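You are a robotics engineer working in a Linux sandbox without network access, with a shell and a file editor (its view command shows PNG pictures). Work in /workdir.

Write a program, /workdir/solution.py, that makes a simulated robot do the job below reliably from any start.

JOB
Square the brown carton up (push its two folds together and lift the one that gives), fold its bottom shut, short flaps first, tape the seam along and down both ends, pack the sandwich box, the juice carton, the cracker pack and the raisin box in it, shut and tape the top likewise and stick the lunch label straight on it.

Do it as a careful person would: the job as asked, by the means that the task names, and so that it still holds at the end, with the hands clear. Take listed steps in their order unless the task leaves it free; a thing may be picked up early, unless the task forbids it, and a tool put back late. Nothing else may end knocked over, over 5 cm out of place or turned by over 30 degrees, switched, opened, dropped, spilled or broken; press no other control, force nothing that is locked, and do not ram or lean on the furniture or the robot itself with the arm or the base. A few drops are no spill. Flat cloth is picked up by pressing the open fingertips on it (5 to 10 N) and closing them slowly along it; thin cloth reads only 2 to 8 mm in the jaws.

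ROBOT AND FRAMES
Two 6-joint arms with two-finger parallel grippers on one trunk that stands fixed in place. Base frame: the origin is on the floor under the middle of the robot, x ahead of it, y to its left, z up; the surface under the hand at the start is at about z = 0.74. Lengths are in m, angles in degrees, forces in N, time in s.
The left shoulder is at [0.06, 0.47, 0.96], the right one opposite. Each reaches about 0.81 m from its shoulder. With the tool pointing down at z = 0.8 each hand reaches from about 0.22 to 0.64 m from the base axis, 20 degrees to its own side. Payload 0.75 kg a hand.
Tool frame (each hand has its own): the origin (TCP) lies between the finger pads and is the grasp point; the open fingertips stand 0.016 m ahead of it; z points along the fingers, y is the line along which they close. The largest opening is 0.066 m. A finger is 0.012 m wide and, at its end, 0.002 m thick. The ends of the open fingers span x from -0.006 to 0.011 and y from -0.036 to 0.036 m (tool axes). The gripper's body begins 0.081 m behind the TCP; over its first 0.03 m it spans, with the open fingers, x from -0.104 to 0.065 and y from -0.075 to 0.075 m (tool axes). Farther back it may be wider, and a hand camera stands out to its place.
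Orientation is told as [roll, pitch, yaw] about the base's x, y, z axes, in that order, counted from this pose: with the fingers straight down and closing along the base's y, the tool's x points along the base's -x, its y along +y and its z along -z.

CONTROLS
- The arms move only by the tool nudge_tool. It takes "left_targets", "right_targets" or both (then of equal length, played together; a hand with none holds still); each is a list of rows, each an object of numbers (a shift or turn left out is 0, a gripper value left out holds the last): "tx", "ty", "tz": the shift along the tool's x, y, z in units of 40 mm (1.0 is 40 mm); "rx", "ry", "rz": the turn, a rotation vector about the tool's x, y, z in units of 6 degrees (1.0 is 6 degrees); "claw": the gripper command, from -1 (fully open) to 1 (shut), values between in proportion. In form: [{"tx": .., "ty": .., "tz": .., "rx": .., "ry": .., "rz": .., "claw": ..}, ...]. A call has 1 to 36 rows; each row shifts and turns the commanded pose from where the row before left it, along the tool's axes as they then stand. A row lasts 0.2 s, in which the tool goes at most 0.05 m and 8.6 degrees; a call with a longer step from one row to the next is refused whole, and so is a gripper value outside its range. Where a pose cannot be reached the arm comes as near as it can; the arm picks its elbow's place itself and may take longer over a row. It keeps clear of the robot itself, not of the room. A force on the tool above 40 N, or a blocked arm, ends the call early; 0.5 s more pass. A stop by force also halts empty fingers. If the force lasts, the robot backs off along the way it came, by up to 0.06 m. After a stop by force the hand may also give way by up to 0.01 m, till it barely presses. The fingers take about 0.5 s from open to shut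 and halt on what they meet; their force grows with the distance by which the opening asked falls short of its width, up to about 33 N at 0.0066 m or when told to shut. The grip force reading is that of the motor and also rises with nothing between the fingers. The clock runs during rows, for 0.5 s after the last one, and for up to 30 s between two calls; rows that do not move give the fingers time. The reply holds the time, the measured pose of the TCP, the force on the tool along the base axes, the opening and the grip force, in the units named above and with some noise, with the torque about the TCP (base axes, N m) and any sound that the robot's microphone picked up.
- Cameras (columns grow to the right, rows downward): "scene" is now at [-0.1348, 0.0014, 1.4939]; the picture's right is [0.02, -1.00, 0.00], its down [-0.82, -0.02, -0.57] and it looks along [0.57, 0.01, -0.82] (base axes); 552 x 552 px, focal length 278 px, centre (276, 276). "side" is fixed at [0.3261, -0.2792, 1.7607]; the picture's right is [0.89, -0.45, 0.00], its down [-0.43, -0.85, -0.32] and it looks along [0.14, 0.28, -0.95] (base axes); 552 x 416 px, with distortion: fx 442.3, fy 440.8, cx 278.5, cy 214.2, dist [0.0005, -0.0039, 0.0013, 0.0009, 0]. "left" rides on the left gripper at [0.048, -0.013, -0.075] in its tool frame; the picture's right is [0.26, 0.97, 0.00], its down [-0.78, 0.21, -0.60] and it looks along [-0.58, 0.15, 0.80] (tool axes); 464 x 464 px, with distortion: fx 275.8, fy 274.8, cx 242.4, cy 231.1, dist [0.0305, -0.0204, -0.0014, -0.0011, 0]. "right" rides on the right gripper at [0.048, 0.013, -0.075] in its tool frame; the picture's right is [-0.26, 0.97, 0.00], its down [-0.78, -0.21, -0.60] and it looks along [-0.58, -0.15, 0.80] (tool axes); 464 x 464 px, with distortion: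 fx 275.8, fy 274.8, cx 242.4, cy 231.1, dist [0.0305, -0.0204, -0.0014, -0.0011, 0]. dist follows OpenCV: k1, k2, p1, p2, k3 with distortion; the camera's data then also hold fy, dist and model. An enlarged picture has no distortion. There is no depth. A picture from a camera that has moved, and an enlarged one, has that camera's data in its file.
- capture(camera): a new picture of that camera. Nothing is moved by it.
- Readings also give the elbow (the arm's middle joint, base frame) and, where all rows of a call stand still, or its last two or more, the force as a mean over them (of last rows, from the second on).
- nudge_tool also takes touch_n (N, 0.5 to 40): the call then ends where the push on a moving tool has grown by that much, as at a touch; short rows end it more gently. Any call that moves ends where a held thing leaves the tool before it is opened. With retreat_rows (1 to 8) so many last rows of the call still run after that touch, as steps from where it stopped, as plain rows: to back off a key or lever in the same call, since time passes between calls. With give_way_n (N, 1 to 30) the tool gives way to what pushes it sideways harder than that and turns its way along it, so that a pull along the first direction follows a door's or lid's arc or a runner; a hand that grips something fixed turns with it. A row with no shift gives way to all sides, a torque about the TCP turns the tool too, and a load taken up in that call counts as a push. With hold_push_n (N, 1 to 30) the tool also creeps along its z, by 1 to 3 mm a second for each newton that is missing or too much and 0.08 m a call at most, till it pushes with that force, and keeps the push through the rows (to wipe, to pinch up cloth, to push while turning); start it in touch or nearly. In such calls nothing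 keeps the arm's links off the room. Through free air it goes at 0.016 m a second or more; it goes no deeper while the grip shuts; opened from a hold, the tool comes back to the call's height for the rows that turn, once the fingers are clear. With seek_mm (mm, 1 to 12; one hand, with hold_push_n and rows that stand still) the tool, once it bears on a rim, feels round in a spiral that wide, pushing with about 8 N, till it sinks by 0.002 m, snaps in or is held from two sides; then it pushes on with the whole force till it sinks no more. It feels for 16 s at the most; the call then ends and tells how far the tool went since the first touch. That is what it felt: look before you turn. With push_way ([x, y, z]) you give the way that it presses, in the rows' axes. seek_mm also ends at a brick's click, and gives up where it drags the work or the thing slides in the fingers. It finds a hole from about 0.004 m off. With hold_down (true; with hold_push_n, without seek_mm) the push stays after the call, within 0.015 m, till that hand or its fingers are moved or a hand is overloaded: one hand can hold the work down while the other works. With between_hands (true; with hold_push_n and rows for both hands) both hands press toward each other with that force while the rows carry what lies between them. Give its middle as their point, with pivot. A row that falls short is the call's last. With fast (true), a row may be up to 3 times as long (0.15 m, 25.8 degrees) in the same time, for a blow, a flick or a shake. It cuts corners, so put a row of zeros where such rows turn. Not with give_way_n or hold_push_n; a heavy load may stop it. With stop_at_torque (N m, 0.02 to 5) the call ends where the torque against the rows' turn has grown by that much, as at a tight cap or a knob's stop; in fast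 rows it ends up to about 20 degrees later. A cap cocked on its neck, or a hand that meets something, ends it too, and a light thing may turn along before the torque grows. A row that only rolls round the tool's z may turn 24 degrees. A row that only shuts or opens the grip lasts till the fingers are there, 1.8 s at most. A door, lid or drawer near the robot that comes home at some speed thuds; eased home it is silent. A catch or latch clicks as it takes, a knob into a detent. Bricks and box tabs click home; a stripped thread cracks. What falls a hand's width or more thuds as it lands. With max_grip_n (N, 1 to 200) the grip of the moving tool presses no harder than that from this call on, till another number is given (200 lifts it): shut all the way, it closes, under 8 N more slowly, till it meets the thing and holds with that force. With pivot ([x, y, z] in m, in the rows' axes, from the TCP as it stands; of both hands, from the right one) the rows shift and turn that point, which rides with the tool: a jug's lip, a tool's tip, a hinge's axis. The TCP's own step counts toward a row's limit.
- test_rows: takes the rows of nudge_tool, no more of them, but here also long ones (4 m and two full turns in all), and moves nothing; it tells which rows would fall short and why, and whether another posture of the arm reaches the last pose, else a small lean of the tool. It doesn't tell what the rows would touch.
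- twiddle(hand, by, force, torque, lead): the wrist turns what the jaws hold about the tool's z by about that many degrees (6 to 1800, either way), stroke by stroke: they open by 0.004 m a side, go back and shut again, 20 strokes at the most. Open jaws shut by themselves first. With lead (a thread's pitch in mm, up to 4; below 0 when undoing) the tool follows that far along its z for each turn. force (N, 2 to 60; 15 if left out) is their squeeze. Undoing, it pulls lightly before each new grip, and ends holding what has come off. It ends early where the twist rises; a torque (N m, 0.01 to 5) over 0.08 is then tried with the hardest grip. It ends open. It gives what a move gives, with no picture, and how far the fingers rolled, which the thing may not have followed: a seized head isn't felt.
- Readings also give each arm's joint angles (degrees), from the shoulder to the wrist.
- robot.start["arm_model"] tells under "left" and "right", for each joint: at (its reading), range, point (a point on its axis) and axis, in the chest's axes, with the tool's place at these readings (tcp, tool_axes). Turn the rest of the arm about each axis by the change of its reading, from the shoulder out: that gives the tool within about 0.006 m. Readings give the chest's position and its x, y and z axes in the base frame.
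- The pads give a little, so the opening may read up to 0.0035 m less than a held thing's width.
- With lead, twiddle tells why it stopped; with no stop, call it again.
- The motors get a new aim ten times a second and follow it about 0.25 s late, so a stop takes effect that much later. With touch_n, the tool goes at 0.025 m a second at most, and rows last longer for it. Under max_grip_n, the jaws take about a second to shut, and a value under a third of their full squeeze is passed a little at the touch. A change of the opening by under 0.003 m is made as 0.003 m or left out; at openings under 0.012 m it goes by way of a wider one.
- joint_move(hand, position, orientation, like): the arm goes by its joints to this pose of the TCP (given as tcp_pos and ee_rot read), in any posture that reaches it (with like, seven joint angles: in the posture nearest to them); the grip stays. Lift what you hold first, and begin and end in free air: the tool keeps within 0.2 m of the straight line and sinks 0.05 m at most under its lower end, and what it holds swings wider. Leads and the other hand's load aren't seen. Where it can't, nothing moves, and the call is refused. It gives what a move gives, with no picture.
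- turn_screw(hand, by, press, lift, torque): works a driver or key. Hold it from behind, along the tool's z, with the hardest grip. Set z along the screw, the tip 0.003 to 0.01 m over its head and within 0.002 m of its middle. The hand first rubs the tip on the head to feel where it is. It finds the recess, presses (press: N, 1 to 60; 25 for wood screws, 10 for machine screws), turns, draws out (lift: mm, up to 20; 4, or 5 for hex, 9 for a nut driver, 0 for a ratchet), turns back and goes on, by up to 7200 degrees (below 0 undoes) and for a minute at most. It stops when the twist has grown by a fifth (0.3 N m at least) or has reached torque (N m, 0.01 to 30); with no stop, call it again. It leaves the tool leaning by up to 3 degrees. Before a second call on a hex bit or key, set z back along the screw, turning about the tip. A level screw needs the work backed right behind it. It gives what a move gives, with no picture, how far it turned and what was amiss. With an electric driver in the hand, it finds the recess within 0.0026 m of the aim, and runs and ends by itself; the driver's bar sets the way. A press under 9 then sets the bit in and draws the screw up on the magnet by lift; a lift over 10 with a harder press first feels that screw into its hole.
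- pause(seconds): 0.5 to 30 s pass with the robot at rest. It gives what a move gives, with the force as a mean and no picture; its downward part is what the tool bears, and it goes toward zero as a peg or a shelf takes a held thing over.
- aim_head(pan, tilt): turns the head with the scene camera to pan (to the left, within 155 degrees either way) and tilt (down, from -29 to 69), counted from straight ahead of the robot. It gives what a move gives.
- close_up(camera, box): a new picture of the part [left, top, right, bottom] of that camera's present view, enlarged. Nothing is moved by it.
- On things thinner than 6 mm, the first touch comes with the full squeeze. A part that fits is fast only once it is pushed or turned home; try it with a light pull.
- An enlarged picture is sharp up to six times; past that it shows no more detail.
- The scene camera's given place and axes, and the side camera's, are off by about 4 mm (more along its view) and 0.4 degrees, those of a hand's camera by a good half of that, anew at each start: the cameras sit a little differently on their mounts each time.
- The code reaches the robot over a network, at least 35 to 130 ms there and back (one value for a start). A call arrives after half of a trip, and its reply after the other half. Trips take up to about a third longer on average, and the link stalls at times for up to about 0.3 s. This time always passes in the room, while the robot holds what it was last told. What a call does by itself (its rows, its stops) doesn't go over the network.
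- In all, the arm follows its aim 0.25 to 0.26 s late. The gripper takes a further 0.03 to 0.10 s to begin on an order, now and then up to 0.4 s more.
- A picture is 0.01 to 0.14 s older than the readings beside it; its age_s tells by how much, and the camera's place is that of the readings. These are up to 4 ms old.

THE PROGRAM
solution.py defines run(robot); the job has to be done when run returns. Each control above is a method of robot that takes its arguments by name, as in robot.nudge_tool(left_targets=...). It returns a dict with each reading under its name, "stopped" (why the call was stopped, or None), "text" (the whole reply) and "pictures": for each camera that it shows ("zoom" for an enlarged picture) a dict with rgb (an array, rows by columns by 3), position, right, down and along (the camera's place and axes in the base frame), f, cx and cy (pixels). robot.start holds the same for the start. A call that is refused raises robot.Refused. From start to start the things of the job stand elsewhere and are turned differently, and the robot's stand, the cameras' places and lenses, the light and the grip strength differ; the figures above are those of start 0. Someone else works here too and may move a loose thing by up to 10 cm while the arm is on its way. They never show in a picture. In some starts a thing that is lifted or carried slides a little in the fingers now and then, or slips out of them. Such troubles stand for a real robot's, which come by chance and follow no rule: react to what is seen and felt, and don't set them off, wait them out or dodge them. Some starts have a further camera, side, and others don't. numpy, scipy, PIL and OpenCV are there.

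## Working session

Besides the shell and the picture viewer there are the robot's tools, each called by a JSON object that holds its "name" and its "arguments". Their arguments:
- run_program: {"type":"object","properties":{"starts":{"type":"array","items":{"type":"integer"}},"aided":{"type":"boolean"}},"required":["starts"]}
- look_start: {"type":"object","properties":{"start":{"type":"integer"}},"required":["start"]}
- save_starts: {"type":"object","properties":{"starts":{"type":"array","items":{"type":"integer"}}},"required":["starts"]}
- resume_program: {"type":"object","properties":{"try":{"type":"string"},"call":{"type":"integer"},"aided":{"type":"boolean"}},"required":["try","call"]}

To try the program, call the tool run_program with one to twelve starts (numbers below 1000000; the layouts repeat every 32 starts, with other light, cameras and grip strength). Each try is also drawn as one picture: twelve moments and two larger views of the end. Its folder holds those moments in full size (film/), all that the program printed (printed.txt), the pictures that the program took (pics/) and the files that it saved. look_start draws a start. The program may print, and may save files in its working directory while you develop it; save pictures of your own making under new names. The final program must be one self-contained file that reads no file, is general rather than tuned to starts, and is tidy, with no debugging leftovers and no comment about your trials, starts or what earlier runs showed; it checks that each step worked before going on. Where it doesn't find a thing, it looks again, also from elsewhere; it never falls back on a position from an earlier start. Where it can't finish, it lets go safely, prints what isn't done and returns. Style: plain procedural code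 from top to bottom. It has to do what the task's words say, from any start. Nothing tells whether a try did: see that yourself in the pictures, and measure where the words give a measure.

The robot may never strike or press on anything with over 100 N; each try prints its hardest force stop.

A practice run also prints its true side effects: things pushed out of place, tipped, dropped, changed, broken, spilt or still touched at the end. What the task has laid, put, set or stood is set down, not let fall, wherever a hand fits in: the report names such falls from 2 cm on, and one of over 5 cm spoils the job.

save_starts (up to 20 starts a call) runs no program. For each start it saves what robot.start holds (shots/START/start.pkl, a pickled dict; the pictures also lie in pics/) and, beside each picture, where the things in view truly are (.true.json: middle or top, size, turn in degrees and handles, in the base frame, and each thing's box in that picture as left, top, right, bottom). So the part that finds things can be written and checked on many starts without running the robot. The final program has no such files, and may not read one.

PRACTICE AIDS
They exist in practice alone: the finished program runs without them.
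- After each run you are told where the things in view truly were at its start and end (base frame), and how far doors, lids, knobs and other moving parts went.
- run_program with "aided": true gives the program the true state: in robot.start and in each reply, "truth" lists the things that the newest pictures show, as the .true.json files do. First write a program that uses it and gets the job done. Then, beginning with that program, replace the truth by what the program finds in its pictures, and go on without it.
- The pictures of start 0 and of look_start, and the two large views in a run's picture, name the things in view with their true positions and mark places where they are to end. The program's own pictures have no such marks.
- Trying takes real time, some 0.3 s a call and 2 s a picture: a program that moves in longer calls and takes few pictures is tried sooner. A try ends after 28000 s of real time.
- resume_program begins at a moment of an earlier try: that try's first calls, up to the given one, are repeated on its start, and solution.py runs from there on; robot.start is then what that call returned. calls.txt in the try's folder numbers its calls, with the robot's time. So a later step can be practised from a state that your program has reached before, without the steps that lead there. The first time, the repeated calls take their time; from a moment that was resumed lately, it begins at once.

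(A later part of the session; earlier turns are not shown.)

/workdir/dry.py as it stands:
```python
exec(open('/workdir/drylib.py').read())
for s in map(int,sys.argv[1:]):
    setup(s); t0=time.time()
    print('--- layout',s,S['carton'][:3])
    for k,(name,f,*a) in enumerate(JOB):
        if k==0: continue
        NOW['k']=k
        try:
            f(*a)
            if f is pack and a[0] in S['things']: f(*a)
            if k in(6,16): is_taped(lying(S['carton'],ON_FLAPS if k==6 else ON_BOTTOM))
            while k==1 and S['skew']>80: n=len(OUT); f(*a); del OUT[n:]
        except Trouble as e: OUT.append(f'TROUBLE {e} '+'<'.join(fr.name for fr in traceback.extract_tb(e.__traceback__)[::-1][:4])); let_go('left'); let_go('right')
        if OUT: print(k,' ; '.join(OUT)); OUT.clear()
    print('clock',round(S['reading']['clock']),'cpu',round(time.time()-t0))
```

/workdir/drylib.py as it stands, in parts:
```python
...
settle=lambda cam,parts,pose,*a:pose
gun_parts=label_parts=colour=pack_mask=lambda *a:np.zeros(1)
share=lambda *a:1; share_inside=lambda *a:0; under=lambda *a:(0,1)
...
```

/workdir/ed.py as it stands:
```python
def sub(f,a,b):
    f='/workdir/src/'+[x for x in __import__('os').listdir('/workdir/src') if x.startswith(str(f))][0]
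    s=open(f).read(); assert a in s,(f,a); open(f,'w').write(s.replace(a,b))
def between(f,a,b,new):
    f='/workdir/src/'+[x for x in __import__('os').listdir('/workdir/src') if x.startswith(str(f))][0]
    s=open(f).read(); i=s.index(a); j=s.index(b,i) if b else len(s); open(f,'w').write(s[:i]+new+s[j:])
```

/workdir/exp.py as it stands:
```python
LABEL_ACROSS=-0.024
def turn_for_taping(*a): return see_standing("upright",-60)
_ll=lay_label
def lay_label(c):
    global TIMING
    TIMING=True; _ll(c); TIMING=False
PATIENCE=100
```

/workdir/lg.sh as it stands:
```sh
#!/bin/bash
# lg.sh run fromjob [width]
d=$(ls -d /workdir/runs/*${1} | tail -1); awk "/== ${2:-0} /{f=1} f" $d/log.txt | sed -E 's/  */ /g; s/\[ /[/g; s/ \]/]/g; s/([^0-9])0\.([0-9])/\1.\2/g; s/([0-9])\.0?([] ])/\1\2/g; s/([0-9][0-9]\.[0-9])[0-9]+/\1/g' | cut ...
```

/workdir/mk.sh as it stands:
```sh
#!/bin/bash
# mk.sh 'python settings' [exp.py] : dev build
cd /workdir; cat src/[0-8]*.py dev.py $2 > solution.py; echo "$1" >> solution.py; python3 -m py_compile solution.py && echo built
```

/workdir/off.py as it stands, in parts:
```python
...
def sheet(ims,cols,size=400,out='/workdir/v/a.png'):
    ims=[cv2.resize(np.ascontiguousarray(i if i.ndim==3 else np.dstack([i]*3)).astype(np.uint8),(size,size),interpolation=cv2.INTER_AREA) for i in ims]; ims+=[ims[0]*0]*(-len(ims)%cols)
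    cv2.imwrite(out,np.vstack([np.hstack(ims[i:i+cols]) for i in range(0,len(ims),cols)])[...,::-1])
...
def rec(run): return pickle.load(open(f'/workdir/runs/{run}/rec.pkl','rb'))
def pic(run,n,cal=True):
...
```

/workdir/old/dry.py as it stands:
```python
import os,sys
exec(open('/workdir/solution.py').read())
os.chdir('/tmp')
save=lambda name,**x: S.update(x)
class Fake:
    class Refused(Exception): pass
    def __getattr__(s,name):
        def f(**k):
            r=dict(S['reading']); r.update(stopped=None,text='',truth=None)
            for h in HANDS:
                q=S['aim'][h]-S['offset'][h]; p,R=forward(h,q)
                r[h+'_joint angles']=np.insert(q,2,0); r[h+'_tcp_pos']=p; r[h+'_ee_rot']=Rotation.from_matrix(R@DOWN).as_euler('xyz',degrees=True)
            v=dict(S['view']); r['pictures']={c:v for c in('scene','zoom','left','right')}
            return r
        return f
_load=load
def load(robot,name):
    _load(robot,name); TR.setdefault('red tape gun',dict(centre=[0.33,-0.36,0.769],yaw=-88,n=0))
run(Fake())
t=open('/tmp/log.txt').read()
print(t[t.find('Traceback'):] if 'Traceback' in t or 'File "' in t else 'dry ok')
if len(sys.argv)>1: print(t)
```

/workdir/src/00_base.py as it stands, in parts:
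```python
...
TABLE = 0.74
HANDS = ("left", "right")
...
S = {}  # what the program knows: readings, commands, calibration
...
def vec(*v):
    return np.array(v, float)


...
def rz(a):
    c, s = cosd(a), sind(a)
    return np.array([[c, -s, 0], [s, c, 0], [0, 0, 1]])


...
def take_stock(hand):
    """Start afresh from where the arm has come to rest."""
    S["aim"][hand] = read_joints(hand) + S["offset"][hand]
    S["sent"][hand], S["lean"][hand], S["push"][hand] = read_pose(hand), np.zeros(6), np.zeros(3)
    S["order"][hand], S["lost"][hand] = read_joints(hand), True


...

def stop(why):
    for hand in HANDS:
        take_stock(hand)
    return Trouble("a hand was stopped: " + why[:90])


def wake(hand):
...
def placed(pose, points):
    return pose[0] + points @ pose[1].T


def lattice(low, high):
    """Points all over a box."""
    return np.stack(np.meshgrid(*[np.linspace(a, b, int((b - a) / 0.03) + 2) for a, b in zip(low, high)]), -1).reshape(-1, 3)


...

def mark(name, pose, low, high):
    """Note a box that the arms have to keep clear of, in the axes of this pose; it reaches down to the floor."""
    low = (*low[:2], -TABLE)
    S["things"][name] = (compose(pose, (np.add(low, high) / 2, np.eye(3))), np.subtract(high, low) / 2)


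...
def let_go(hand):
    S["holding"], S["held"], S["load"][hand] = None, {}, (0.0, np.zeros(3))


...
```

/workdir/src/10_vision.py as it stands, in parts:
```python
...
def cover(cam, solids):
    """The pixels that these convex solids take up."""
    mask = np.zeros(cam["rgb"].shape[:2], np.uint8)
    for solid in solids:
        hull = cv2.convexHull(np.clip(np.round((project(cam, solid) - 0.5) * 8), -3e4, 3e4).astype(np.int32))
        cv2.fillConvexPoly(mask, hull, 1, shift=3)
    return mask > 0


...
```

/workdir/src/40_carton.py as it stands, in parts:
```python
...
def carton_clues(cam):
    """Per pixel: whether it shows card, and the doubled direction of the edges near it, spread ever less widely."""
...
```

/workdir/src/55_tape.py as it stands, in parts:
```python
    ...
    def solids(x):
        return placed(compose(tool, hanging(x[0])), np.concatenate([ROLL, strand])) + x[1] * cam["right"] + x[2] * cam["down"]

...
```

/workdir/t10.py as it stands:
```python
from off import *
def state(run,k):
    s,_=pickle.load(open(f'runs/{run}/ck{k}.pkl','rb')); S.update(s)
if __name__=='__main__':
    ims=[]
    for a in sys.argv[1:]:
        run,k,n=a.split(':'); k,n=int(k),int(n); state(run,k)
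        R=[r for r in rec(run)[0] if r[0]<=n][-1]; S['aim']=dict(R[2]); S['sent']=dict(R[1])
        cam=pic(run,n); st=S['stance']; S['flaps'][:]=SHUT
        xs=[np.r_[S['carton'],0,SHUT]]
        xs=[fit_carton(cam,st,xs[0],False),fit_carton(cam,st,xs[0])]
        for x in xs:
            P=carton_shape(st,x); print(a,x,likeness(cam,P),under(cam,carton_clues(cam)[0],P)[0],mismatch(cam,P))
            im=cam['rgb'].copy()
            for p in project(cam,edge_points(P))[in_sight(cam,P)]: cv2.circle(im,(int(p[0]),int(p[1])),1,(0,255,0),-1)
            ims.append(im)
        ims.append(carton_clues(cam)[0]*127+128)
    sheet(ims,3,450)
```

```bash
cd /workdir && cat > _e.py <<'E'
from ed import *
sub(10,'''    """The pixels that these convex solids take up."""
    mask = np.zeros(cam["rgb"].shape[:2], np.uint8)
    for solid in solids:
''','''    """The pixels that those of these convex solids take up that lie before the camera."""
    mask = np.zeros(cam["rgb"].shape[:2], np.uint8)
    for solid in solids[((solids - cam["position"]) @ cam["along"]).min(1) > 0.02]:
''')
E
python3 _e.py; sed -i 's/colour=pack_mask=/colour=pack_weights=/' drylib.py; python3 t13.py; ./lg.sh 078_start10 8 150 | grep "seen\|==\|place" | cut -c1-120 | head -24;  ./lg.sh 078_start5 12 150 | sed -n 1,16p
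```

```text
68 10 sh [6 6] [2 4] 0.64 | jh [7 5] [4 3] 0.69 | ch [6 3] [4 3] 0.69 | rH [5 2] [3 3] 0.68
68 11 sh [-1 -6] [-3 -4] 0.68 | jh [-3 -4] [-5 -4] 0.50 | ch [-2 -4] [-2 -4] 0.51 | rh [-1 -4] [1 -2] 0.66
68 15 sh [0 -10] [1 -5] 0.51 | jh [-2 -8] [-7 -5] 0.39 | ch [-1 -7] [-5 -5] 0.39 | rh [-2 -8] [4 -5] 0.65
68 2 
68 3 sh [-1 -3] [1 -2] 0.69 | jh [1 1] [-2 -1] 0.69 | ch [0 2] [-4 -1] 0.69 | rh [0 2] [-1 2] 0.38
68 5 sh [-2 2] [-2 4] 0.62 | jh [-3 4] [-4 2] 0.52 | ch [-2 3] [0 2] 0.52 | rh [-2 4] [1 3] 0.67
78 10 sh [6 5] [2 4] 0.64 | jh [6 5] [3 3] 0.69 | ch [6 2] [5 3] 0.69 | rH [-2 -4] [-3 -2] 0.67
78 14 
78 2 sh [2 -3] [2 1] 0.53 | jH [2 -4] [2 -1] 0.63
78 5 sh [-1 2] [-3 2] 0.65 | jh [-3 3] [-4 2] 0.53 | ch [-1 4] [-1 2] 0.52 | rh [-2 3] [0 3] 0.67
78 8 sh [1 -4] [1 -1] 0.69 | jh [0 -2] [2 0] 0.68 | ch [1 -2] [1 0] 0.67 | rh [1 -3] [2 -1] 0.66
78 9 sh [-6 -4] [-5 -3] 0.64 | jh [6 4] [3 5] 0.69 | ch [7 6] [3 5] 0.69 | rh [8 6] [5 5] 0.69
[253] == 8 stand_upright t=535 cpu=35
[254] seen on its end [.436 -.003] [-12 -3 1 2 0 3] .020 2160 | m[.434 -.005 .849] y79 t88 
[254] place [.412 .045 -120] 20.7
[264] seen upright [.42 .045] [-122 -4 0 -3 -4 2] .020 3818 | m[.415 .043 .798] y-120 t93 btf=1
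[264] == 9 pack sandwich box t=561 cpu=42
[265] seen upright [.422 .045] [-122 -4 1 -4 -6 4] .020 | m[.415 .043 .798] y-120 t93 btf=1
[283] seen upright [.422 .045] [58 -4 -4 0 4 -6] .010 | m[.415 .043 .798] y-120 t93 btf=1
[284] == 10 pack juice carton t=590 cpu=44
[285] seen upright [.422 .045] [58 -4 -4 0 4 -6] .010 | m[.415 .043 .798] y-120 t93 btf=1
[303] seen upright [.425 .042] [58 -4 -5 1 1 2] .010 | m[.417 .041 .797] y-120 t90 btf=1
[304] == 11 pack cracker pack t=619 cpu=46
[305] seen upright [.425 .042] [58 -4 -5 1 1 2] .010 | m[.417 .041 .797] y-120 t90 btf=1
[323] seen upright [.425 .042] [58 -4 -5 1 1 1] .010 | m[.417 .041 .797] y-120 t90 
[324] == 12 pack raisin box t=649 cpu=49
[325] seen upright [.425 .042] [58 -4 -5 1 1 1] .010 | m[.417 .041 .797] y-120 t90 
[330] place [.44 .28 0] .020
[344] seen upright [.396 .054] [70 -4 2 0 0 -3] .030 | m[.397 .054 .796] y-109 t94 ltf=1 lw=88
[362] seen upright [.396 .055] [70 -4 0 1 -1 -2] .020 | m[.397 .054 .796] y-109 t94 ltf=1 lw=88
[380] seen upright [.397 .055] [70 -4 0 1 0 -4] .020 | m[.397 .054 .796] y-109 t94 ltf=1 lw=88
[381] == 13 fold_short_flaps upright t=723 cpu=54
[382] seen upright [.396 .055] [70 -4 1 1 -1 -3] .020 | m[.397 .054 .796] y-109 t94 ltf=1 lw=88
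[392] seen upright [.396 .056] [-110 -4 75 70 -3 -1] .010 | m[.397 .054 .796] y-109 t94 ltf=74 lw=88
[392] == 14 turn_for_taping upright t=758 cpu=56
[393] seen upright [.4 .056] [-110 -4 76 67 -5 3] .010 | m[.397 .054 .796] y-109 t94 ltf=74 lw=88
[336] == 12 pack raisin box t=696 cpu=42
[337] seen upright [.285 .024] [87 -2 1 2 2 -1] .030 | m[.288 .025 .792] y-93 t90 btf=-1 lw=88 rw=88
[338] inside raisin box .000
[339] grasps 3.471
[342] pack [0 1.75 0] -.875 .972
[345] width .044
[347] STOP stopped in row 1 (left hand): the held thing left the tool; the commanded pose is now the measured one
[347] TROUBLE a hand was stopped: stopped in row 1 (left hand): the held thing left the tool; the commanded pose is now the 
[356] seen upright [.285 .024] [87 -2 1 2 2 -2] .020 | m[.288 .025 .792] y-93 t90 btf=-1 lw=88 rw=88
[357] inside raisin box .000
[358] grasps 3.693
[361] pack [-.25 1.5 0] -.375 .975
[364] width .044
[368] confirm [0 0 0] 0
[370] l p[.325 .022 .805] d[.1 .2 3.3] a.2 F[.7 -.2 5.3] w.0434 q[68 38 88 -34 47 89]
[374] seen upright [.285 .024] [87 -2 1 2 2 -2] .020 | m[.288 .025 .792] y-93 t90 btf=-1 lw=88 rw=88
```

```bash
cd /workdir && cat > _e.py <<'E'
from ed import *
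between(0,'def lattice','def mark','''def lattice(low, high, spacing=0.03):
    """Points all over a box."""
    lines = [np.unique(np.linspace(a, b, int((b - a) / spacing) + 2)) for a, b in zip(low, high)]
    return np.stack(np.meshgrid(*lines), -1).reshape(-1, 3)


def footprint(x, half):
    """Points all over a rectangle, deep enough in the table to tell how far it overlaps a thing."""
    return placed((vec(x[0], x[1], TABLE - 0.1), rz(x[2])), lattice((-half[0], -half[1], 0), (*half, 0), 0.014))


''')
sub(0,'''def stop(why):
    for hand in HANDS:
        take_stock(hand)
''','''def stop(why):
    for hand in HANDS:
        take_stock(hand)
        if "left the tool" in why:
            let_go(hand)
''')
E
cp -r src old/src_ctx8; python3 _e.py; cat dr.sh; time python3 dry.py 10 3 2>&1 | cut -c1-160 | tail -50
```

```text
(python3 dry.py 0 1 2 3 4 5 6 7 > /tmp/a.txt 2>&1 &  python3 dry.py 8 9 10 11 12 13 14 15 > /tmp/b.txt 2>&1; wait); cat /tmp/a.txt /tmp/b.txt | sed 's/  */ /g' | grep -E "${1:-layout|\{|<|TROU|Error|File}" | tr '\n' '|' | sed 's/|---/\n/g; s/ ; / /g; s/\[ /[/g; s/ \]/]/g'
--- layout 10 [  0.52   -0.127 -73.   ]
1 [  0.47  -0.09 -90.     0.12] 0.37 ; [0.007 0.015] 3.61 ; { gun handle 4,  gun handle 3}
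2 [  0.435  -0.01  -91.5  ] 0.23
4 [  0.395  -0.085 -28.   ] 58.01 ; {l stretch 15, r stretch 12}
5 [  0.395  -0.085 -28.   ] 58.01 ; {l stretch 15, r stretch 12}
6 [  0.395  -0.085 -28.   ] 58.01 ; {l stretch 15, r stretch 12} ; <right gap 0.001 ends 0.082 0.013>
7 [  0.44   0.   -10.  ] 0.0
8 [   0.415    0.03  -121.5  ] 31.25 ; {l stretch 18, l stretch 24, l stretch -11, l stretch -44, l ease -90, l stretch 30,  carton -5, l carton -5, l stretch 2
9 0.0
10 0.0
11 0.0
12 2.3
14 [  0.405  -0.055 -28.   ] 8.51 ; {l stretch 30, r stretch 29}
17 <left gap -0.000 ends 0.112 -0.000>
clock 739 cpu 19
--- layout 3 [  0.398   0.064 -83.   ]
1 [  0.375   0.07  -99.      0.14 ] 5.47 ; { tray 15} ; [-0.007  0.   ] 2.26
2 [   0.345    0.025 -108.   ] 0.24
4 [  0.325  -0.05  -28.   ] 31.35 ; { feeder 6,   2, r stretch 15}
5 [  0.325  -0.05  -28.   ] 31.35 ; { feeder 6,   2, r stretch 15}
6 [  0.325  -0.05  -28.   ] 31.35 ; { feeder 6,   2, r stretch 15} ; gunlean 8
7 [  0.41    0.105 -13.   ] 0.4
8 [   0.355    0.05  -102.   ] 20.38 ; {l ease 0, l ease -20, l ease -2, l ease -2, l ease -2, l ease -90} ; <left gap 0.012 ends 0.112 0.018>
9 0.3
10 1.5
11 16.2
12 2.4
14 [  0.335  -0.035 -31.   ] 31.53 ; { feeder 7, r stretch 17,   3, r stretch 36}
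15 [  0.335  -0.035 -31.   ] 31.53 ; { feeder 7, r stretch 17,   3, r stretch 36}
16 [  0.335  -0.035 -31.   ] 31.53 ; { feeder 7, r stretch 17,   3, r stretch 36}
17 [  0.335  -0.035 -31.   ] 31.53 ; { feeder 7, r stretch 17,   3, r stretch 36} ; <left gap -0.000 ends 0.112 -0.000>
clock 757 cpu 25
real	0m44.336s
user	0m44.424s
sys	0m0.091s
```

```bash
cd /workdir && ./mk.sh ""; cat > sm.sh <<'E'
#!/bin/bash
# sm.sh runprefix : troubles etc.
cd /workdir; for d in runs/$1_*; do echo "-- ${d#*_start} $(tail -1 $d/log.txt | cut -d' ' -f4-)"; awk '/==/{j=$3} /TROUBLE|SLOW|abort|label at|Error/{print j, $0}' $d/log.txt | sed -E 's/  */ /g; s/a hand was stopped: stopped//' | cut -c1-${2:-110} | awk '!(/label at/ && !s++)'; done
E
chmod +x sm.sh
```

```text
built
```

{"name": "run_program", "arguments": {"starts": [32,34,36,39,45,46], "aided": true}}

```text
start 32: the program ran to its end; ended at 1065 s after 548 calls; force stops 1, the hardest at 40 N; side effects: none; picture: runs/079_start32/film.png
truly, at the start (base frame, m): sandwich box middle [0.504, 0.153, 0.764], turned -158.0 degrees; brown carton inside top [0.412, -0.07, 0.819], turned -106.0 degrees; juice carton middle [0.475, 0.225, 0.763], turned -158.0 degrees; cracker pack middle [0.448, 0.293, 0.758], turned -158.0 degrees; raisin box middle [0.422, 0.358, 0.755], turned -158.0 degrees; lunch label middle [0.544, -0.368, 0.815], turned -102.0 degrees; brown carton left bottom flap middle [0.382, -0.029, 0.749], turned to 0.0 degrees (shut 90.0, open 0.0); lunch tray middle [0.464, 0.253, 0.745], turned -158.0 degrees; brown carton back bottom flap middle [0.328, -0.201, 0.751], turned to 0.0 degrees (shut 90.0, open 0.0); brown carton front bottom flap middle [0.37, -0.057, 0.742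], turned to 0.0 degrees (shut 90.0, open 0.0); brown carton left wall middle [0.463, -0.053, 0.749], turned to 2.0 degrees (shut 90.0, open 0.0); brown carton back wall middle [0.413, -0.226, 0.751], turned to 178.0 degrees (shut 90.0, open 0.0); brown carton back top flap middle [0.498, -0.251, 0.751], turned to 0.0 degrees (shut 90.0, open 0.0); brown carton left top flap middle [0.545, -0.077, 0.749], turned to 0.0 degrees (shut 90.0, open 0.0); brown carton front top flap middle [0.54, -0.107, 0.742], turned to 0.0 degrees (shut 90.0, open 0.0)
truly, at the end (base frame, m): brown carton middle [0.384, 0.023, 0.792], turned -29.0 degrees; sandwich box middle [0.297, -0.005, 0.767], turned -120.0 degrees; brown carton inside top [0.347, -0.044, 0.748], turned -29.0 degrees; juice carton middle [0.41, -0.064, 0.766], turned -116.0 degrees; cracker pack middle [0.355, -0.036, 0.757], turned -120.0 degrees; raisin box middle [0.366, -0.019, 0.782], turned -121.0 degrees; lunch label middle [0.337, -0.061, 0.845], turned -119.0 degrees; red tape gun middle [0.361, -0.45, 0.769], turned -81.0 degrees; brown carton back wall middle [0.314, -0.114, 0.792], turned to 92.4 degrees (shut 90.0, open 0.0); brown carton back top flap middle [0.333, -0.08, 0.843], turned to 90.2 degrees (shut 90.0, open 0.0); lunch tray middle [0.464, 0.253, 0.745], turned -158.0 degrees
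truly, parts that move: brown carton left bottom flap turns from 90 (shut) to 0 (open) degrees: 0 at the start, 0 to 132.9 on the way, 89.7 at the end; brown carton back bottom flap turns from 90 (shut) to 0 (open) degrees: 0 at the start, -1.3 to 90.4 on the way, 90 at the end; brown carton front bottom flap turns from 90 (shut) to 0 (open) degrees: 0 at the start, -1.5 to 90.3 on the way, 90 at the end; brown carton left wall turns from 90 (shut) to 0 (open) degrees: 2 at the start, 2 to 135 on the way, 87.6 at the end; brown carton back wall turns from 90 (shut) to 0 (open) degrees: 178 at the start, 45 to 178 on the way, 92.4 at the end; brown carton back top flap turns from 90 (shut) to 0 (open) degrees: 0 at the start, -2.1 to 90.3 on the way, 90.2 at the end; brown carton left top flap turns from 90 (shut) to 0 (open) degrees: 0 at the start, 0 to 123.2 on the way, 89.9 at the end; brown carton front top flap turns from 90 (shut) to 0 (open) degrees: 0 at the start, -0.3 to 90.3 on the way, 90.2 at the end
The carton is packed, taped and labelled.

start 34: the program ran to its end; ended at 307 s after 173 calls; force stops 0; side effects: none; picture: runs/079_start34/film.png
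truly, at the start (base frame, m): sandwich box middle [0.466, 0.275, 0.764], turned -91.0 degrees; brown carton inside top [0.271, 0.024, 0.818], turned -100.0 degrees; juice carton middle [0.388, 0.276, 0.763], turned -91.0 degrees; cracker pack middle [0.315, 0.277, 0.758], turned -91.0 degrees; raisin box middle [0.245, 0.278, 0.755], turned -91.0 degrees; lunch label middle [0.412, -0.322, 0.815], turned -87.0 degrees; lunch tray middle [0.358, 0.277, 0.745], turned -91.0 degrees; brown carton back wall middle [0.288, -0.132, 0.751], turned to 178.0 degrees (shut 90.0, open 0.0); brown carton back bottom flap middle [0.2, -0.116, 0.751], turned to 0.0 degrees (shut 90.0, open 0.0); brown carton left wall middle [0.32, 0.046, 0.748], turned to 2.0 degrees (shut 90.0, open 0.0); teal t-shirt middle [0.658, 0.409, 0.788], its own corners (two of the hem, then the upper outer ends) [[0.666, 0.315, 0.748], [0.639, 0.419, 0.746], [0.787, 0.328, 0.756], [0.598, 0.34, 0.745]], the middle of its top edge [0.69, 0.519, 0.749], 12% lying open; brown carton front bottom flap middle [0.227, 0.032, 0.742], turned to 0.0 degrees (shut 90.0, open 0.0); brown carton left bottom flap middle [0.236, 0.061, 0.748], turned to 0.0 degrees (shut 90.0, open 0.0); brown carton back top flap middle [0.375, -0.147, 0.751], turned to 0.0 degrees (shut 90.0, open 0.0); brown carton front top flap middle [0.402, 0.0, 0.742], turned to 0.0 degrees (shut 90.0, open 0.0); brown carton left top flap middle [0.403, 0.031, 0.748], turned to 0.0 degrees (shut 90.0, open 0.0)
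truly, at the end (base frame, m): brown carton middle [0.332, 0.021, 0.742], turned -93.0 degrees; sandwich box middle [0.466, 0.275, 0.764], turned -91.0 degrees; brown carton inside top [0.287, 0.023, 0.818], turned -93.0 degrees; juice carton middle [0.388, 0.276, 0.763], turned -91.0 degrees; cracker pack middle [0.315, 0.277, 0.758], turned -91.0 degrees; raisin box middle [0.245, 0.278, 0.755], turned -91.0 degrees; lunch label middle [0.412, -0.322, 0.815], turned -87.0 degrees; red tape gun middle [0.267, -0.415, 0.769], turned -79.0 degrees; lunch tray middle [0.358, 0.277, 0.745], turned -91.0 degrees; label feeder middle [0.438, -0.321, 0.777], turned -87.0 degrees; brown carton right bottom flap middle [0.239, -0.155, 0.744], turned to 0.1 degrees (shut 90.0, open 0.0); brown carton back bottom flap middle [0.236, -0.125, 0.751], turned to 0.0 degrees (shut 90.0, open 0.0); brown carton back wall middle [0.325, -0.129, 0.751], turned to 178.0 degrees (shut 90.0, open 0.0)
truly, parts that move: brown carton back wall turns from 90 (shut) to 0 (open) degrees: 178 at the start, 178 to 178 on the way, 178 at the end; brown carton back bottom flap turns from 90 (shut) to 0 (open) degrees: 0 at the start, 0 to 0 on the way, 0 at the end; brown carton left wall turns from 90 (shut) to 0 (open) degrees: 2 at the start, 2 to 2 on the way, 2 at the end; brown carton front bottom flap turns from 90 (shut) to 0 (open) degrees: 0 at the start, 0 to 0.1 on the way, 0.1 at the end; brown carton left bottom flap turns from 90 (shut) to 0 (open) degrees: 0 at the start, 0 to 0.3 on the way, 0.3 at the end; brown carton back top flap turns from 90 (shut) to 0 (open) degrees: 0 at the start, 0 to 0 on the way, 0 at the end; brown carton front top flap turns from 90 (shut) to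 0 (open) degrees: 0 at the start, 0 to 0 on the way, 0 at the end; brown carton left top flap turns from 90 (shut) to 0 (open) degrees: 0 at the start, 0 to 0 on the way, 0 at the end
Stopped, since the carton has been moved. Not done: square the carton up; stand it bottom up; fold the short bottom flaps; turn it for taping; fold the long bottom flaps; tape the bottom; lay it on its end; stand it upright; pack the sandwich box; pack the juice carton; pack the cracker pack; pack the raisin box; fold the short top flaps; turn it for taping; fold the long top flaps; tape the top; stick the label on

start 36: the program ran to its end; ended at 1069 s after 529 calls; force stops 1, the hardest at 47 N; side effects: none; picture: runs/079_start36/film.png
truly, at the start (base frame, m): brown carton middle [0.454, 0.088, 0.742], turned -88.0 degrees; sandwich box middle [0.513, 0.387, 0.764], turned -86.0 degrees; brown carton inside top [0.409, 0.086, 0.819], turned -88.0 degrees; juice carton middle [0.435, 0.382, 0.763], turned -86.0 degrees; cracker pack middle [0.362, 0.378, 0.758], turned -86.0 degrees; raisin box middle [0.292, 0.373, 0.755], turned -86.0 degrees; lunch label middle [0.497, -0.257, 0.815], turned -59.0 degrees; brown carton back bottom flap middle [0.37, -0.065, 0.751], turned to 0.4 degrees (shut 90.0, open 0.0); brown carton back wall middle [0.459, -0.062, 0.751], turned to 178.0 degrees (shut 90.0, open 0.0); lunch tray middle [0.405, 0.38, 0.745], turned -86.0 degrees; brown carton front bottom flap middle [0.365, 0.085, 0.742], turned to 0.0 degrees (shut 90.0, open 0.0); brown carton left bottom flap middle [0.368, 0.115, 0.748], turned to 0.0 degrees (shut 90.0, open 0.0); brown carton back top flap middle [0.548, -0.059, 0.751], turned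 to 0.0 degrees (shut 90.0, open 0.0); brown carton left wall middle [0.453, 0.118, 0.748], turned to 2.0 degrees (shut 90.0, open 0.0); label feeder middle [0.519, -0.244, 0.777], turned -59.0 degrees; brown carton front top flap middle [0.543, 0.091, 0.742], turned to 0.0 degrees (shut 90.0, open 0.0)
truly, at the end (base frame, m): brown carton middle [0.394, 0.021, 0.792], turned -29.0 degrees; sandwich box middle [0.302, -0.008, 0.767], turned 61.0 degrees; brown carton inside top [0.357, -0.046, 0.748], turned -29.0 degrees; juice carton middle [0.414, -0.068, 0.766], turned 61.0 degrees; cracker pack middle [0.364, -0.035, 0.757], turned 60.0 degrees; raisin box middle [0.375, -0.02, 0.782], turned -117.0 degrees; lunch label middle [0.353, -0.061, 0.845], turned -119.0 degrees; red tape gun middle [0.317, -0.301, 0.769], turned -104.0 degrees; lunch tray middle [0.403, 0.38, 0.745], turned -86.0 degrees; brown carton back wall middle [0.324, -0.116, 0.792], turned to 92.5 degrees (shut 90.0, open 0.0); brown carton back top flap middle [0.343, -0.083, 0.843], turned to 90.1 degrees (shut 90.0, open 0.0)
truly, parts that move: brown carton back bottom flap turns from 90 (shut) to 0 (open) degrees: 0.4 at the start, 0.4 to 90.3 on the way, 90 at the end; brown carton back wall turns from 90 (shut) to 0 (open) degrees: 178 at the start, 45 to 178 on the way, 92.5 at the end; brown carton front bottom flap turns from 90 (shut) to 0 (open) degrees: 0 at the start, -1.4 to 90.4 on the way, 90 at the end; brown carton left bottom flap turns from 90 (shut) to 0 (open) degrees: 0 at the start, 0 to 131.9 on the way, 89.7 at the end; brown carton back top flap turns from 90 (shut) to 0 (open) degrees: 0 at the start, -1.4 to 90.3 on the way, 90.1 at the end; brown carton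 left wall turns from 90 (shut) to 0 (open) degrees: 2 at the start, 2 to 135 on the way, 87.5 at the end; brown carton front top flap turns from 90 (shut) to 0 (open) degrees: 0 at the start, -0.5 to 90.3 on the way, 90.2 at the end; brown carton left top flap turns from 90 (shut) to 0 (open) degrees: 0 at the start, 0 to 117.9 on the way, 89.9 at the end
The carton is packed, taped and labelled.

start 39: the program ran to its end; ended at 1050 s after 530 calls; force stops 0; side effects: none; picture: runs/079_start39/film.png
truly, at the start (base frame, m): brown carton middle [0.394, -0.022, 0.742], turned -67.0 degrees; sandwich box middle [0.474, 0.171, 0.764], turned -177.0 degrees; brown carton inside top [0.353, -0.039, 0.818], turned -67.0 degrees; juice carton middle [0.47, 0.249, 0.763], turned -177.0 degrees; cracker pack middle [0.466, 0.321, 0.758], turned -177.0 degrees; raisin box middle [0.463, 0.391, 0.755], turned -177.0 degrees; lunch label middle [0.47, -0.383, 0.815], turned -74.0 degrees; lunch tray middle [0.469, 0.279, 0.745], turned -177.0 degrees; brown carton left top flap middle [0.461, 0.039, 0.748], turned to 0.0 degrees (shut 90.0, open 0.0); brown carton left wall middle [0.382, 0.006, 0.748], turned to 2.0 degrees (shut 90.0, open 0.0); brown carton left bottom flap middle [0.304, -0.027, 0.748], turned to 0.0 degrees (shut 90.0, open 0.0); brown carton front bottom flap middle [0.312, -0.056, 0.742], turned to 0.0 degrees (shut 90.0, open 0.0); brown carton back bottom flap middle [0.371, -0.195, 0.751], turned to 0.0 degrees (shut 90.0, open 0.0); brown carton front top flap middle [0.476, 0.013, 0.742], turned to 0.0 degrees (shut 90.0, open 0.0); brown carton back wall middle [0.453, -0.16, 0.751], turned to 178.0 degrees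 (shut 90.0, open 0.0); brown carton back top flap middle [0.534, -0.125, 0.751], turned to 0.0 degrees (shut 90.0, open 0.0)
truly, at the end (base frame, m): brown carton middle [0.399, 0.019, 0.792], turned -31.0 degrees; sandwich box middle [0.307, -0.011, 0.767], turned -122.0 degrees; brown carton inside top [0.359, -0.046, 0.748], turned -31.0 degrees; cracker pack middle [0.365, -0.038, 0.757], turned -122.0 degrees; raisin box middle [0.377, -0.02, 0.782], turned -122.0 degrees; lunch label middle [0.354, -0.065, 0.845], turned -121.0 degrees; red tape gun middle [0.3, -0.448, 0.769], turned -93.0 degrees; label feeder middle [0.495, -0.376, 0.777], turned -74.0 degrees; brown carton back wall middle [0.324, -0.115, 0.792], turned to 92.6 degrees (shut 90.0, open 0.0); brown carton back top flap middle [0.344, -0.083, 0.843], turned to 90.1 degrees (shut 90.0, open 0.0); lunch tray middle [0.469, 0.279, 0.745], turned -177.0 degrees
truly, parts that move: brown carton left top flap turns from 90 (shut) to 0 (open) degrees: 0 at the start, 0 to 123.5 on the way, 89.9 at the end; brown carton left wall turns from 90 (shut) to 0 (open) degrees: 2 at the start, 2 to 135 on the way, 87.4 at the end; brown carton left bottom flap turns from 90 (shut) to 0 (open) degrees: 0 at the start, 0 to 135.3 on the way, 89.7 at the end; brown carton front bottom flap turns from 90 (shut) to 0 (open) degrees: 0 at the start, -1.3 to 90.3 on the way, 90 at the end; brown carton back bottom flap turns from 90 (shut) to 0 (open) degrees: 0 at the start, 0 to 90.4 on the way, 90 at the end; brown carton front top flap turns from 90 (shut) to 0 (open) degrees: 0 at the start, -0.1 to 90.3 on the way, 90.2 at the end; brown carton back wall turns from 90 (shut) to 0 (open) degrees: 178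 at the start, 45 to 178 on the way, 92.6 at the end; brown carton back top flap turns from 90 (shut) to 0 (open) degrees: 0 at the start, -1.4 to 90.3 on the way, 90.1 at the end
The carton is packed, taped and labelled.

start 45: the program ran to its end; ended at 962 s after 510 calls; force stops 0; side effects: none; picture: runs/079_start45/film.png
truly, at the start (base frame, m): brown carton middle [0.434, 0.088, 0.742], turned -79.0 degrees; sandwich box middle [0.519, 0.501, 0.764], turned 3.0 degrees; brown carton inside top [0.39, 0.079, 0.818], turned -79.0 degrees; juice carton middle [0.523, 0.423, 0.763], turned 3.0 degrees; cracker pack middle [0.527, 0.35, 0.758], turned 3.0 degrees; raisin box middle [0.531, 0.28, 0.755], turned 3.0 degrees; lunch label middle [0.506, -0.289, 0.815], turned -84.0 degrees; brown carton back bottom flap middle [0.375, -0.076, 0.751], turned to 0.0 degrees (shut 90.0, open 0.0); brown carton front bottom flap middle [0.347, 0.071, 0.742], turned to 0.0 degrees (shut 90.0, open 0.0); brown carton left bottom flap middle [0.345, 0.102, 0.748], turned to 0.0 degrees (shut 90.0, open 0.0); brown carton back wall middle [0.462, -0.06, 0.751], turned to 178.0 degrees (shut 90.0, open 0.0); brown carton left wall middle [0.429, 0.117, 0.748], turned to 2.0 degrees (shut 90.0, open 0.0); brown carton back top flap middle [0.549, -0.043, 0.751], turned to 0.0 degrees (shut 90.0, open 0.0); brown carton front top flap middle [0.522, 0.104, 0.742], turned to 0.0 degrees (shut 90.0, open 0.0); brown carton left top flap middle [0.512, 0.133, 0.748], turned to 0.0 degrees (shut 90.0, open 0.0); lunch tray middle [0.525, 0.393, 0.745], turned 3.0 degrees
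truly, at the end (base frame, m): brown carton middle [0.38, 0.016, 0.792], turned -28.0 degrees; sandwich box middle [0.294, -0.023, 0.767], turned 61.0 degrees; juice carton middle [0.403, -0.075, 0.766], turned 65.0 degrees; cracker pack middle [0.353, -0.045, 0.757], turned 64.0 degrees; raisin box middle [0.362, -0.025, 0.782], turned 63.0 degrees; lunch label middle [0.346, -0.075, 0.845], turned -117.0 degrees; red tape gun middle [0.36, -0.367, 0.769], turned -88.0 degrees; brown carton back wall middle [0.315, -0.123, 0.792], turned to 92.6 degrees (shut 90.0, open 0.0); brown carton back top flap middle [0.333, -0.089, 0.843], turned to 90.2 degrees (shut 90.0, open 0.0)
truly, parts that move: brown carton back bottom flap turns from 90 (shut) to 0 (open) degrees: 0 at the start, -1.5 to 90.3 on the way, 90 at the end; brown carton front bottom flap turns from 90 (shut) to 0 (open) degrees: 0 at the start, -1.4 to 90.3 on the way, 90 at the end; brown carton left bottom flap turns from 90 (shut) to 0 (open) degrees: 0 at the start, 0 to 130.9 on the way, 89.7 at the end; brown carton back wall turns from 90 (shut) to 0 (open) degrees: 178 at the start, 45 to 178 on the way, 92.6 at the end; brown carton left wall turns from 90 (shut) to 0 (open) degrees: 2 at the start, 2 to 135 on the way, 87.4 at the end; brown carton back top flap turns from 90 (shut) to 0 (open) degrees: 0 at the start, -1.5 to 90.3 on the way, 90.2 at the end; brown carton front top flap turns from 90 (shut) to 0 (open) degrees: 0 at the start, -0.1 to 90.3 on the way, 90.2 at the end; brown carton left top flap turns from 90 (shut) to 0 (open) degrees: 0 at the start, 0 to 120.1 on the way, 89.9 at the end
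The carton is packed, taped and labelled.

start 46: the program ran to its end; ended at 1049 s after 525 calls; force stops 0; side effects: none; picture: runs/079_start46/film.png
truly, at the start (base frame, m): brown carton middle [0.386, -0.039, 0.742], turned -112.0 degrees; sandwich box middle [0.42, 0.177, 0.764], turned -167.0 degrees; brown carton inside top [0.345, -0.022, 0.818], turned -112.0 degrees; juice carton middle [0.402, 0.253, 0.763], turned -167.0 degrees; cracker pack middle [0.385, 0.324, 0.758], turned -167.0 degrees; raisin box middle [0.369, 0.392, 0.755], turned -167.0 degrees; lunch label middle [0.409, -0.391, 0.815], turned -68.0 degrees; brown carton left wall middle [0.397, -0.011, 0.748], turned to 2.0 degrees (shut 90.0, open 0.0); brown carton left bottom flap middle [0.318, 0.021, 0.748], turned to 0.0 degrees (shut 90.0, open 0.0); brown carton front bottom flap middle [0.304, -0.006, 0.742], turned to 0.0 degrees (shut 90.0, open 0.0); lunch tray middle [0.395, 0.282, 0.745], turned -167.0 degrees; brown carton back wall middle [0.33, -0.178, 0.751], turned to 178.0 degrees (shut 90.0, open 0.0); brown carton back bottom flap middle [0.248, -0.145, 0.751], turned to 0.0 degrees (shut 90.0, open 0.0); brown carton left top flap middle [0.476, -0.043, 0.748], turned to 0.0 degrees (shut 90.0, open 0.0); brown carton front top flap middle [0.468, -0.072, 0.742], turned to 0.0 degrees (shut 90.0, open 0.0); brown carton back top flap middle [0.412, -0.211, 0.751], turned to 0.0 degrees (shut 90.0, open 0.0)
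truly, at the end (base frame, m): brown carton middle [0.374, -0.009, 0.792], turned -28.0 degrees; sandwich box middle [0.285, -0.039, 0.767], turned -118.0 degrees; brown carton inside top [0.338, -0.077, 0.748], turned -28.0 degrees; juice carton middle [0.398, -0.093, 0.766], turned -118.0 degrees; cracker pack middle [0.347, -0.06, 0.757], turned -119.0 degrees; raisin box middle [0.36, -0.043, 0.782], turned -118.0 degrees; lunch label middle [0.333, -0.094, 0.845], turned -117.0 degrees; red tape gun middle [0.279, -0.483, 0.769], turned -94.0 degrees; label feeder middle [0.433, -0.381, 0.777], turned -68.0 degrees; lunch tray middle [0.395, 0.282, 0.745], turned -167.0 degrees; brown carton back wall middle [0.308, -0.148, 0.792], turned to 92.6 degrees (shut 90.0, open 0.0); brown carton back top flap middle [0.326, -0.114, 0.843], turned to 90.2 degrees (shut 90.0, open 0.0); brown carton right top flap middle [0.401, -0.112, 0.839], turned to 89.9 degrees (shut 90.0, open 0.0); brown carton left top flap middle [0.281, -0.046, 0.839], turned to 89.9 degrees (shut 90.0, open 0.0)
truly, parts that move: brown carton left wall turns from 90 (shut) to 0 (open) degrees: 2 at the start, 2 to 135 on the way, 87.4 at the end; brown carton left bottom flap turns from 90 (shut) to 0 (open) degrees: 0 at the start, 0 to 133.7 on the way, 89.7 at the end; brown carton front bottom flap turns from 90 (shut) to 0 (open) degrees: 0 at the start, -1.2 to 90.3 on the way, 90 at the end; brown carton back wall turns from 90 (shut) to 0 (open) degrees: 178 at the start, 45 to 178 on the way, 92.6 at the end; brown carton back bottom flap turns from 90 (shut) to 0 (open) degrees: 0 at the start, 0 to 90.3 on the way, 90 at the end; brown carton left top flap turns from 90 (shut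) to 0 (open) degrees: 0 at the start, 0 to 123.1 on the way, 89.9 at the end; brown carton front top flap turns from 90 (shut) to 0 (open) degrees: 0 at the start, 0 to 90.3 on the way, 90.2 at the end; brown carton back top flap turns from 90 (shut) to 0 (open) degrees: 0 at the start, -1.4 to 90.3 on the way, 90.2 at the end
The carton is packed, taped and labelled.
```

```bash
cd /workdir; ./sm.sh 079
```

```text
-- 32 t=1064 cpu=64
1 [93] TROUBLE  in row 3 (right hand): the force on the tool passed its limit at 40 N (the reading
17 [548] label at [-0.003 -0.021 0.5 ] label [ -0. -19. 53.] yaw 0.0 0 [0.845, 0.845] n548
-- 34 t=307 cpu=32
1 [77] TROUBLE the carton has been moved
1 [91] TROUBLE the carton has been moved
1 [105] TROUBLE the carton has been moved
1 [119] TROUBLE the carton has been moved
1 [133] TROUBLE the carton has been moved
1 [147] TROUBLE the carton has been moved
1 [161] TROUBLE the carton has been moved
-- 36 t=1068 cpu=59
12 [334] TROUBLE the fingers have missed the raisin box
17 [529] label at [-0.001 -0.017 1.375] label [ 4. -15. 53.] yaw 0.0 0 [0.845, 0.845] n529
-- 39 t=1049 cpu=52
17 [530] label at [ 0.002 -0.018 -0.375] label [ 5. -18. 53.] yaw 0.0 0 [0.845, 0.845] n530
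-- 45 t=961 cpu=49
17 [510] label at [ 0.008 -0.02 0.375] label [ 13. -19. 53.] yaw 1.0 0 [0.845, 0.845] n510
-- 46 t=1048 cpu=57
17 [525] label at [-0. -0.02 0.875] label [ 4. -17. 53.] yaw 1.0 0 [0.845, 0.845] n525
```

```bash
cd /workdir && ./lg.sh 079_start34 1 170 | sed -n 1,16p; echo; ./lg.sh 079_start32 1 170 | sed -n 1,30p; echo;  ./lg.sh 079_start36 12 170 | sed -n 1,16p; grep -h "STOP" runs/079_start36/log.txt; python3 -c "
from t10 import *
r='079_start34'; state(r,1); ks=sorted(rec(r)[1]); n=77
R=[q for q in rec(r)[0] if q[0]<=n][-1]; S['aim']=dict(R[2]); cam=pic(r,n)
c=pic(r,[k for k in ks if k<n][-4])
sheet([c['rgb'],cam['rgb'],carton_clues(cam)[0]*127+128],3,480)
"
```

```text
[56] == 1 square_up t=112 cpu=5
[57] seen on its side [.303 -.057] [-100 88 0 0 0 0] .000 | m[.301 -.058 .746] y-100 t0 rw=2
[60] here [.301 -.057 -100.3 .02] 535.9
[60] place [.325 -.055 -91.5 .085] 3.930
[60] place [0 .022] 1.960
[64] confirm [-1 0 0] 58
[65] l p[.303 .081 .767] d[-.2 3.1 1.8] a.5 F[-2.4 5.1 19.7] w.0658 q[57 32 105 3 31 -7]
[65] r p[.301 -.154 .77] d[-1 -2.7 1.8] a.2 F[-3.1 -3.7 21.5] w.0655 q[54 25 119 -6 26 23]
[70] seen on its side [.326 -.053] [-93 88 0 0 0 0] .000 | m[.329 -.054 .746] y-93 t0 rw=2
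[73] here [.344 -.053 -92.4 .12] 10.2
[73] place [.325 -.055 -91.5 .085] 3.930
[77] confirm [-14 1 0] 4676
[77] TROUBLE the carton has been moved
[84] seen on its side [.33 -.052] [-92 88 0 0 0 0] .000 | m[.329 -.054 .746] y-93 t0 rw=2
[87] here [.344 -.053 -92.5 .12] 10.2
[87] place [.325 -.055 -91.5 .085] 3.930

[56] == 1 square_up t=108 cpu=4
[57] seen on its side [.431 -.153] [-106 89 0 0 0 0] .010 | m[.434 -.154 .746] y-106 t0 
[60] here [.431 -.153 -106.3 .05] 1496.7
[60] place [.325 -.1 -96 .085] 7.060
[60] place [-.037 .019] 9.490
[64] confirm [1 0 0] 102
[65] l p[.445 -.019 .768] d[-.1 1.5 2.5] a.7 F[1.8 -1.9 15] w.0659 q[52 62 44 -2 61 9]
[65] r p[.381 -.237 .77] d[-2.2 -2.2 1.7] a.5 F[-2.9 -3.4 19.3] w.0659 q[35 24 120 2 24 8]
[70] seen on its side [.335 -.099] [-95 88 0 0 0 0] .000 | m[.34 -.099 .746] y-95 t0 
[73] here [.336 -.099 -94.7 .12] 118.2
[73] place [.315 -.105 -96 .02] 7.870
[73] place [-.004 -.011] 1.430
[77] confirm [-1 0 0] 111
[78] l p[.326 .038 .767] d[.3 2.9 1.6] a.4 F[0 1.9 16.5] w.0659 q[59 39 91 -1 37 2]
[78] r p[.326 -.195 .77] d[-.3 -3.9 1.6] a.4 F[-3.7 -5.2 21.4] w.0659 q[45 23 123 2 22 6]
[83] seen on its side [.32 -.105] [-96 88 0 0 0 0] .000 | m[.325 -.105 .746] y-96 t0 
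[86] here [.321 -.105 -95.5 .1] 43.7
[86] place [.315 -.105 -96 .02] 7.620
[90] confirm [2 0 0] 151
[92] table 2.600 [-7.5 9.8 18.8]
[93] STOP stopped in row 3 (right hand): the force on the tool passed its limit at 40 N (the readings are from after the stop); the commande
[93] TROUBLE a hand was stopped: stopped in row 3 (right hand): the force on the tool passed its limit at 40 N (the reading
[102] seen on its side [.324 -.105] [-96 89 0 0 0 0] .000 | m[.325 -.105 .746] y-96 t0 
[105] here [.321 -.105 -95.5 .1] 9.871
[105] place [.31 -.105 -94.5 .01] 6.170
[109] confirm [2 0 0] 82
[111] table 2.700 [-10.1 15.1 23.7]
[113] table 2.100 [-17.9 -13.9 32.8]
[115] l p[.336 .081 .76] d[-.3 1.4 .3] a.4 F[-6.5 10.3 5.9] w.0 q[51 34 107 21 19 27]
[115] r p[.306 -.263 .777] d[-.4 -2.7 -1.3] a.7 F[-5.7 -5.6 3.4] w.0659 q[31 14 144 91 12 -41]

[325] == 12 pack raisin box t=670 cpu=43
[326] seen upright [.357 .054] [78 -3 2 2 4 -2] .010 | m[.354 .054 .792] y-102 t90 btf=-1 lw=88
[327] inside raisin box .000
[328] grasps .855
[331] pack [-1 1 0] -.750 .685
[334] STOP stopped in row 1 (left hand): the force on the tool passed its limit at 47 N (the readings are from after the stop); the commanded
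[334] width .047
[334] TROUBLE the fingers have missed the raisin box
[341] seen upright [.357 .054] [78 -3 1 2 4 -2] .010 | m[.354 .054 .792] y-102 t90 btf=-1 lw=88
[342] inside raisin box .000
[343] grasps .951
[346] pack [1 0 0] 1.375 .444
[349] width .041
[353] confirm [0 0 0] 0
[355] l p[.392 .047 .808] d[-4.1 .8 6.7] a1.2 F[-.1 0 2.1] w.0409 q[58 37 90 -29 39 72]
[359] seen upright [.357 .054] [78 -3 1 2 4 -2] .010 | m[.354 .054 .792] y-102 t90 btf=-1 lw=88
[334] STOP stopped in row 1 (left hand): the force on the tool passed its limit at 47 N (the readings are from after the stop); the commanded
```

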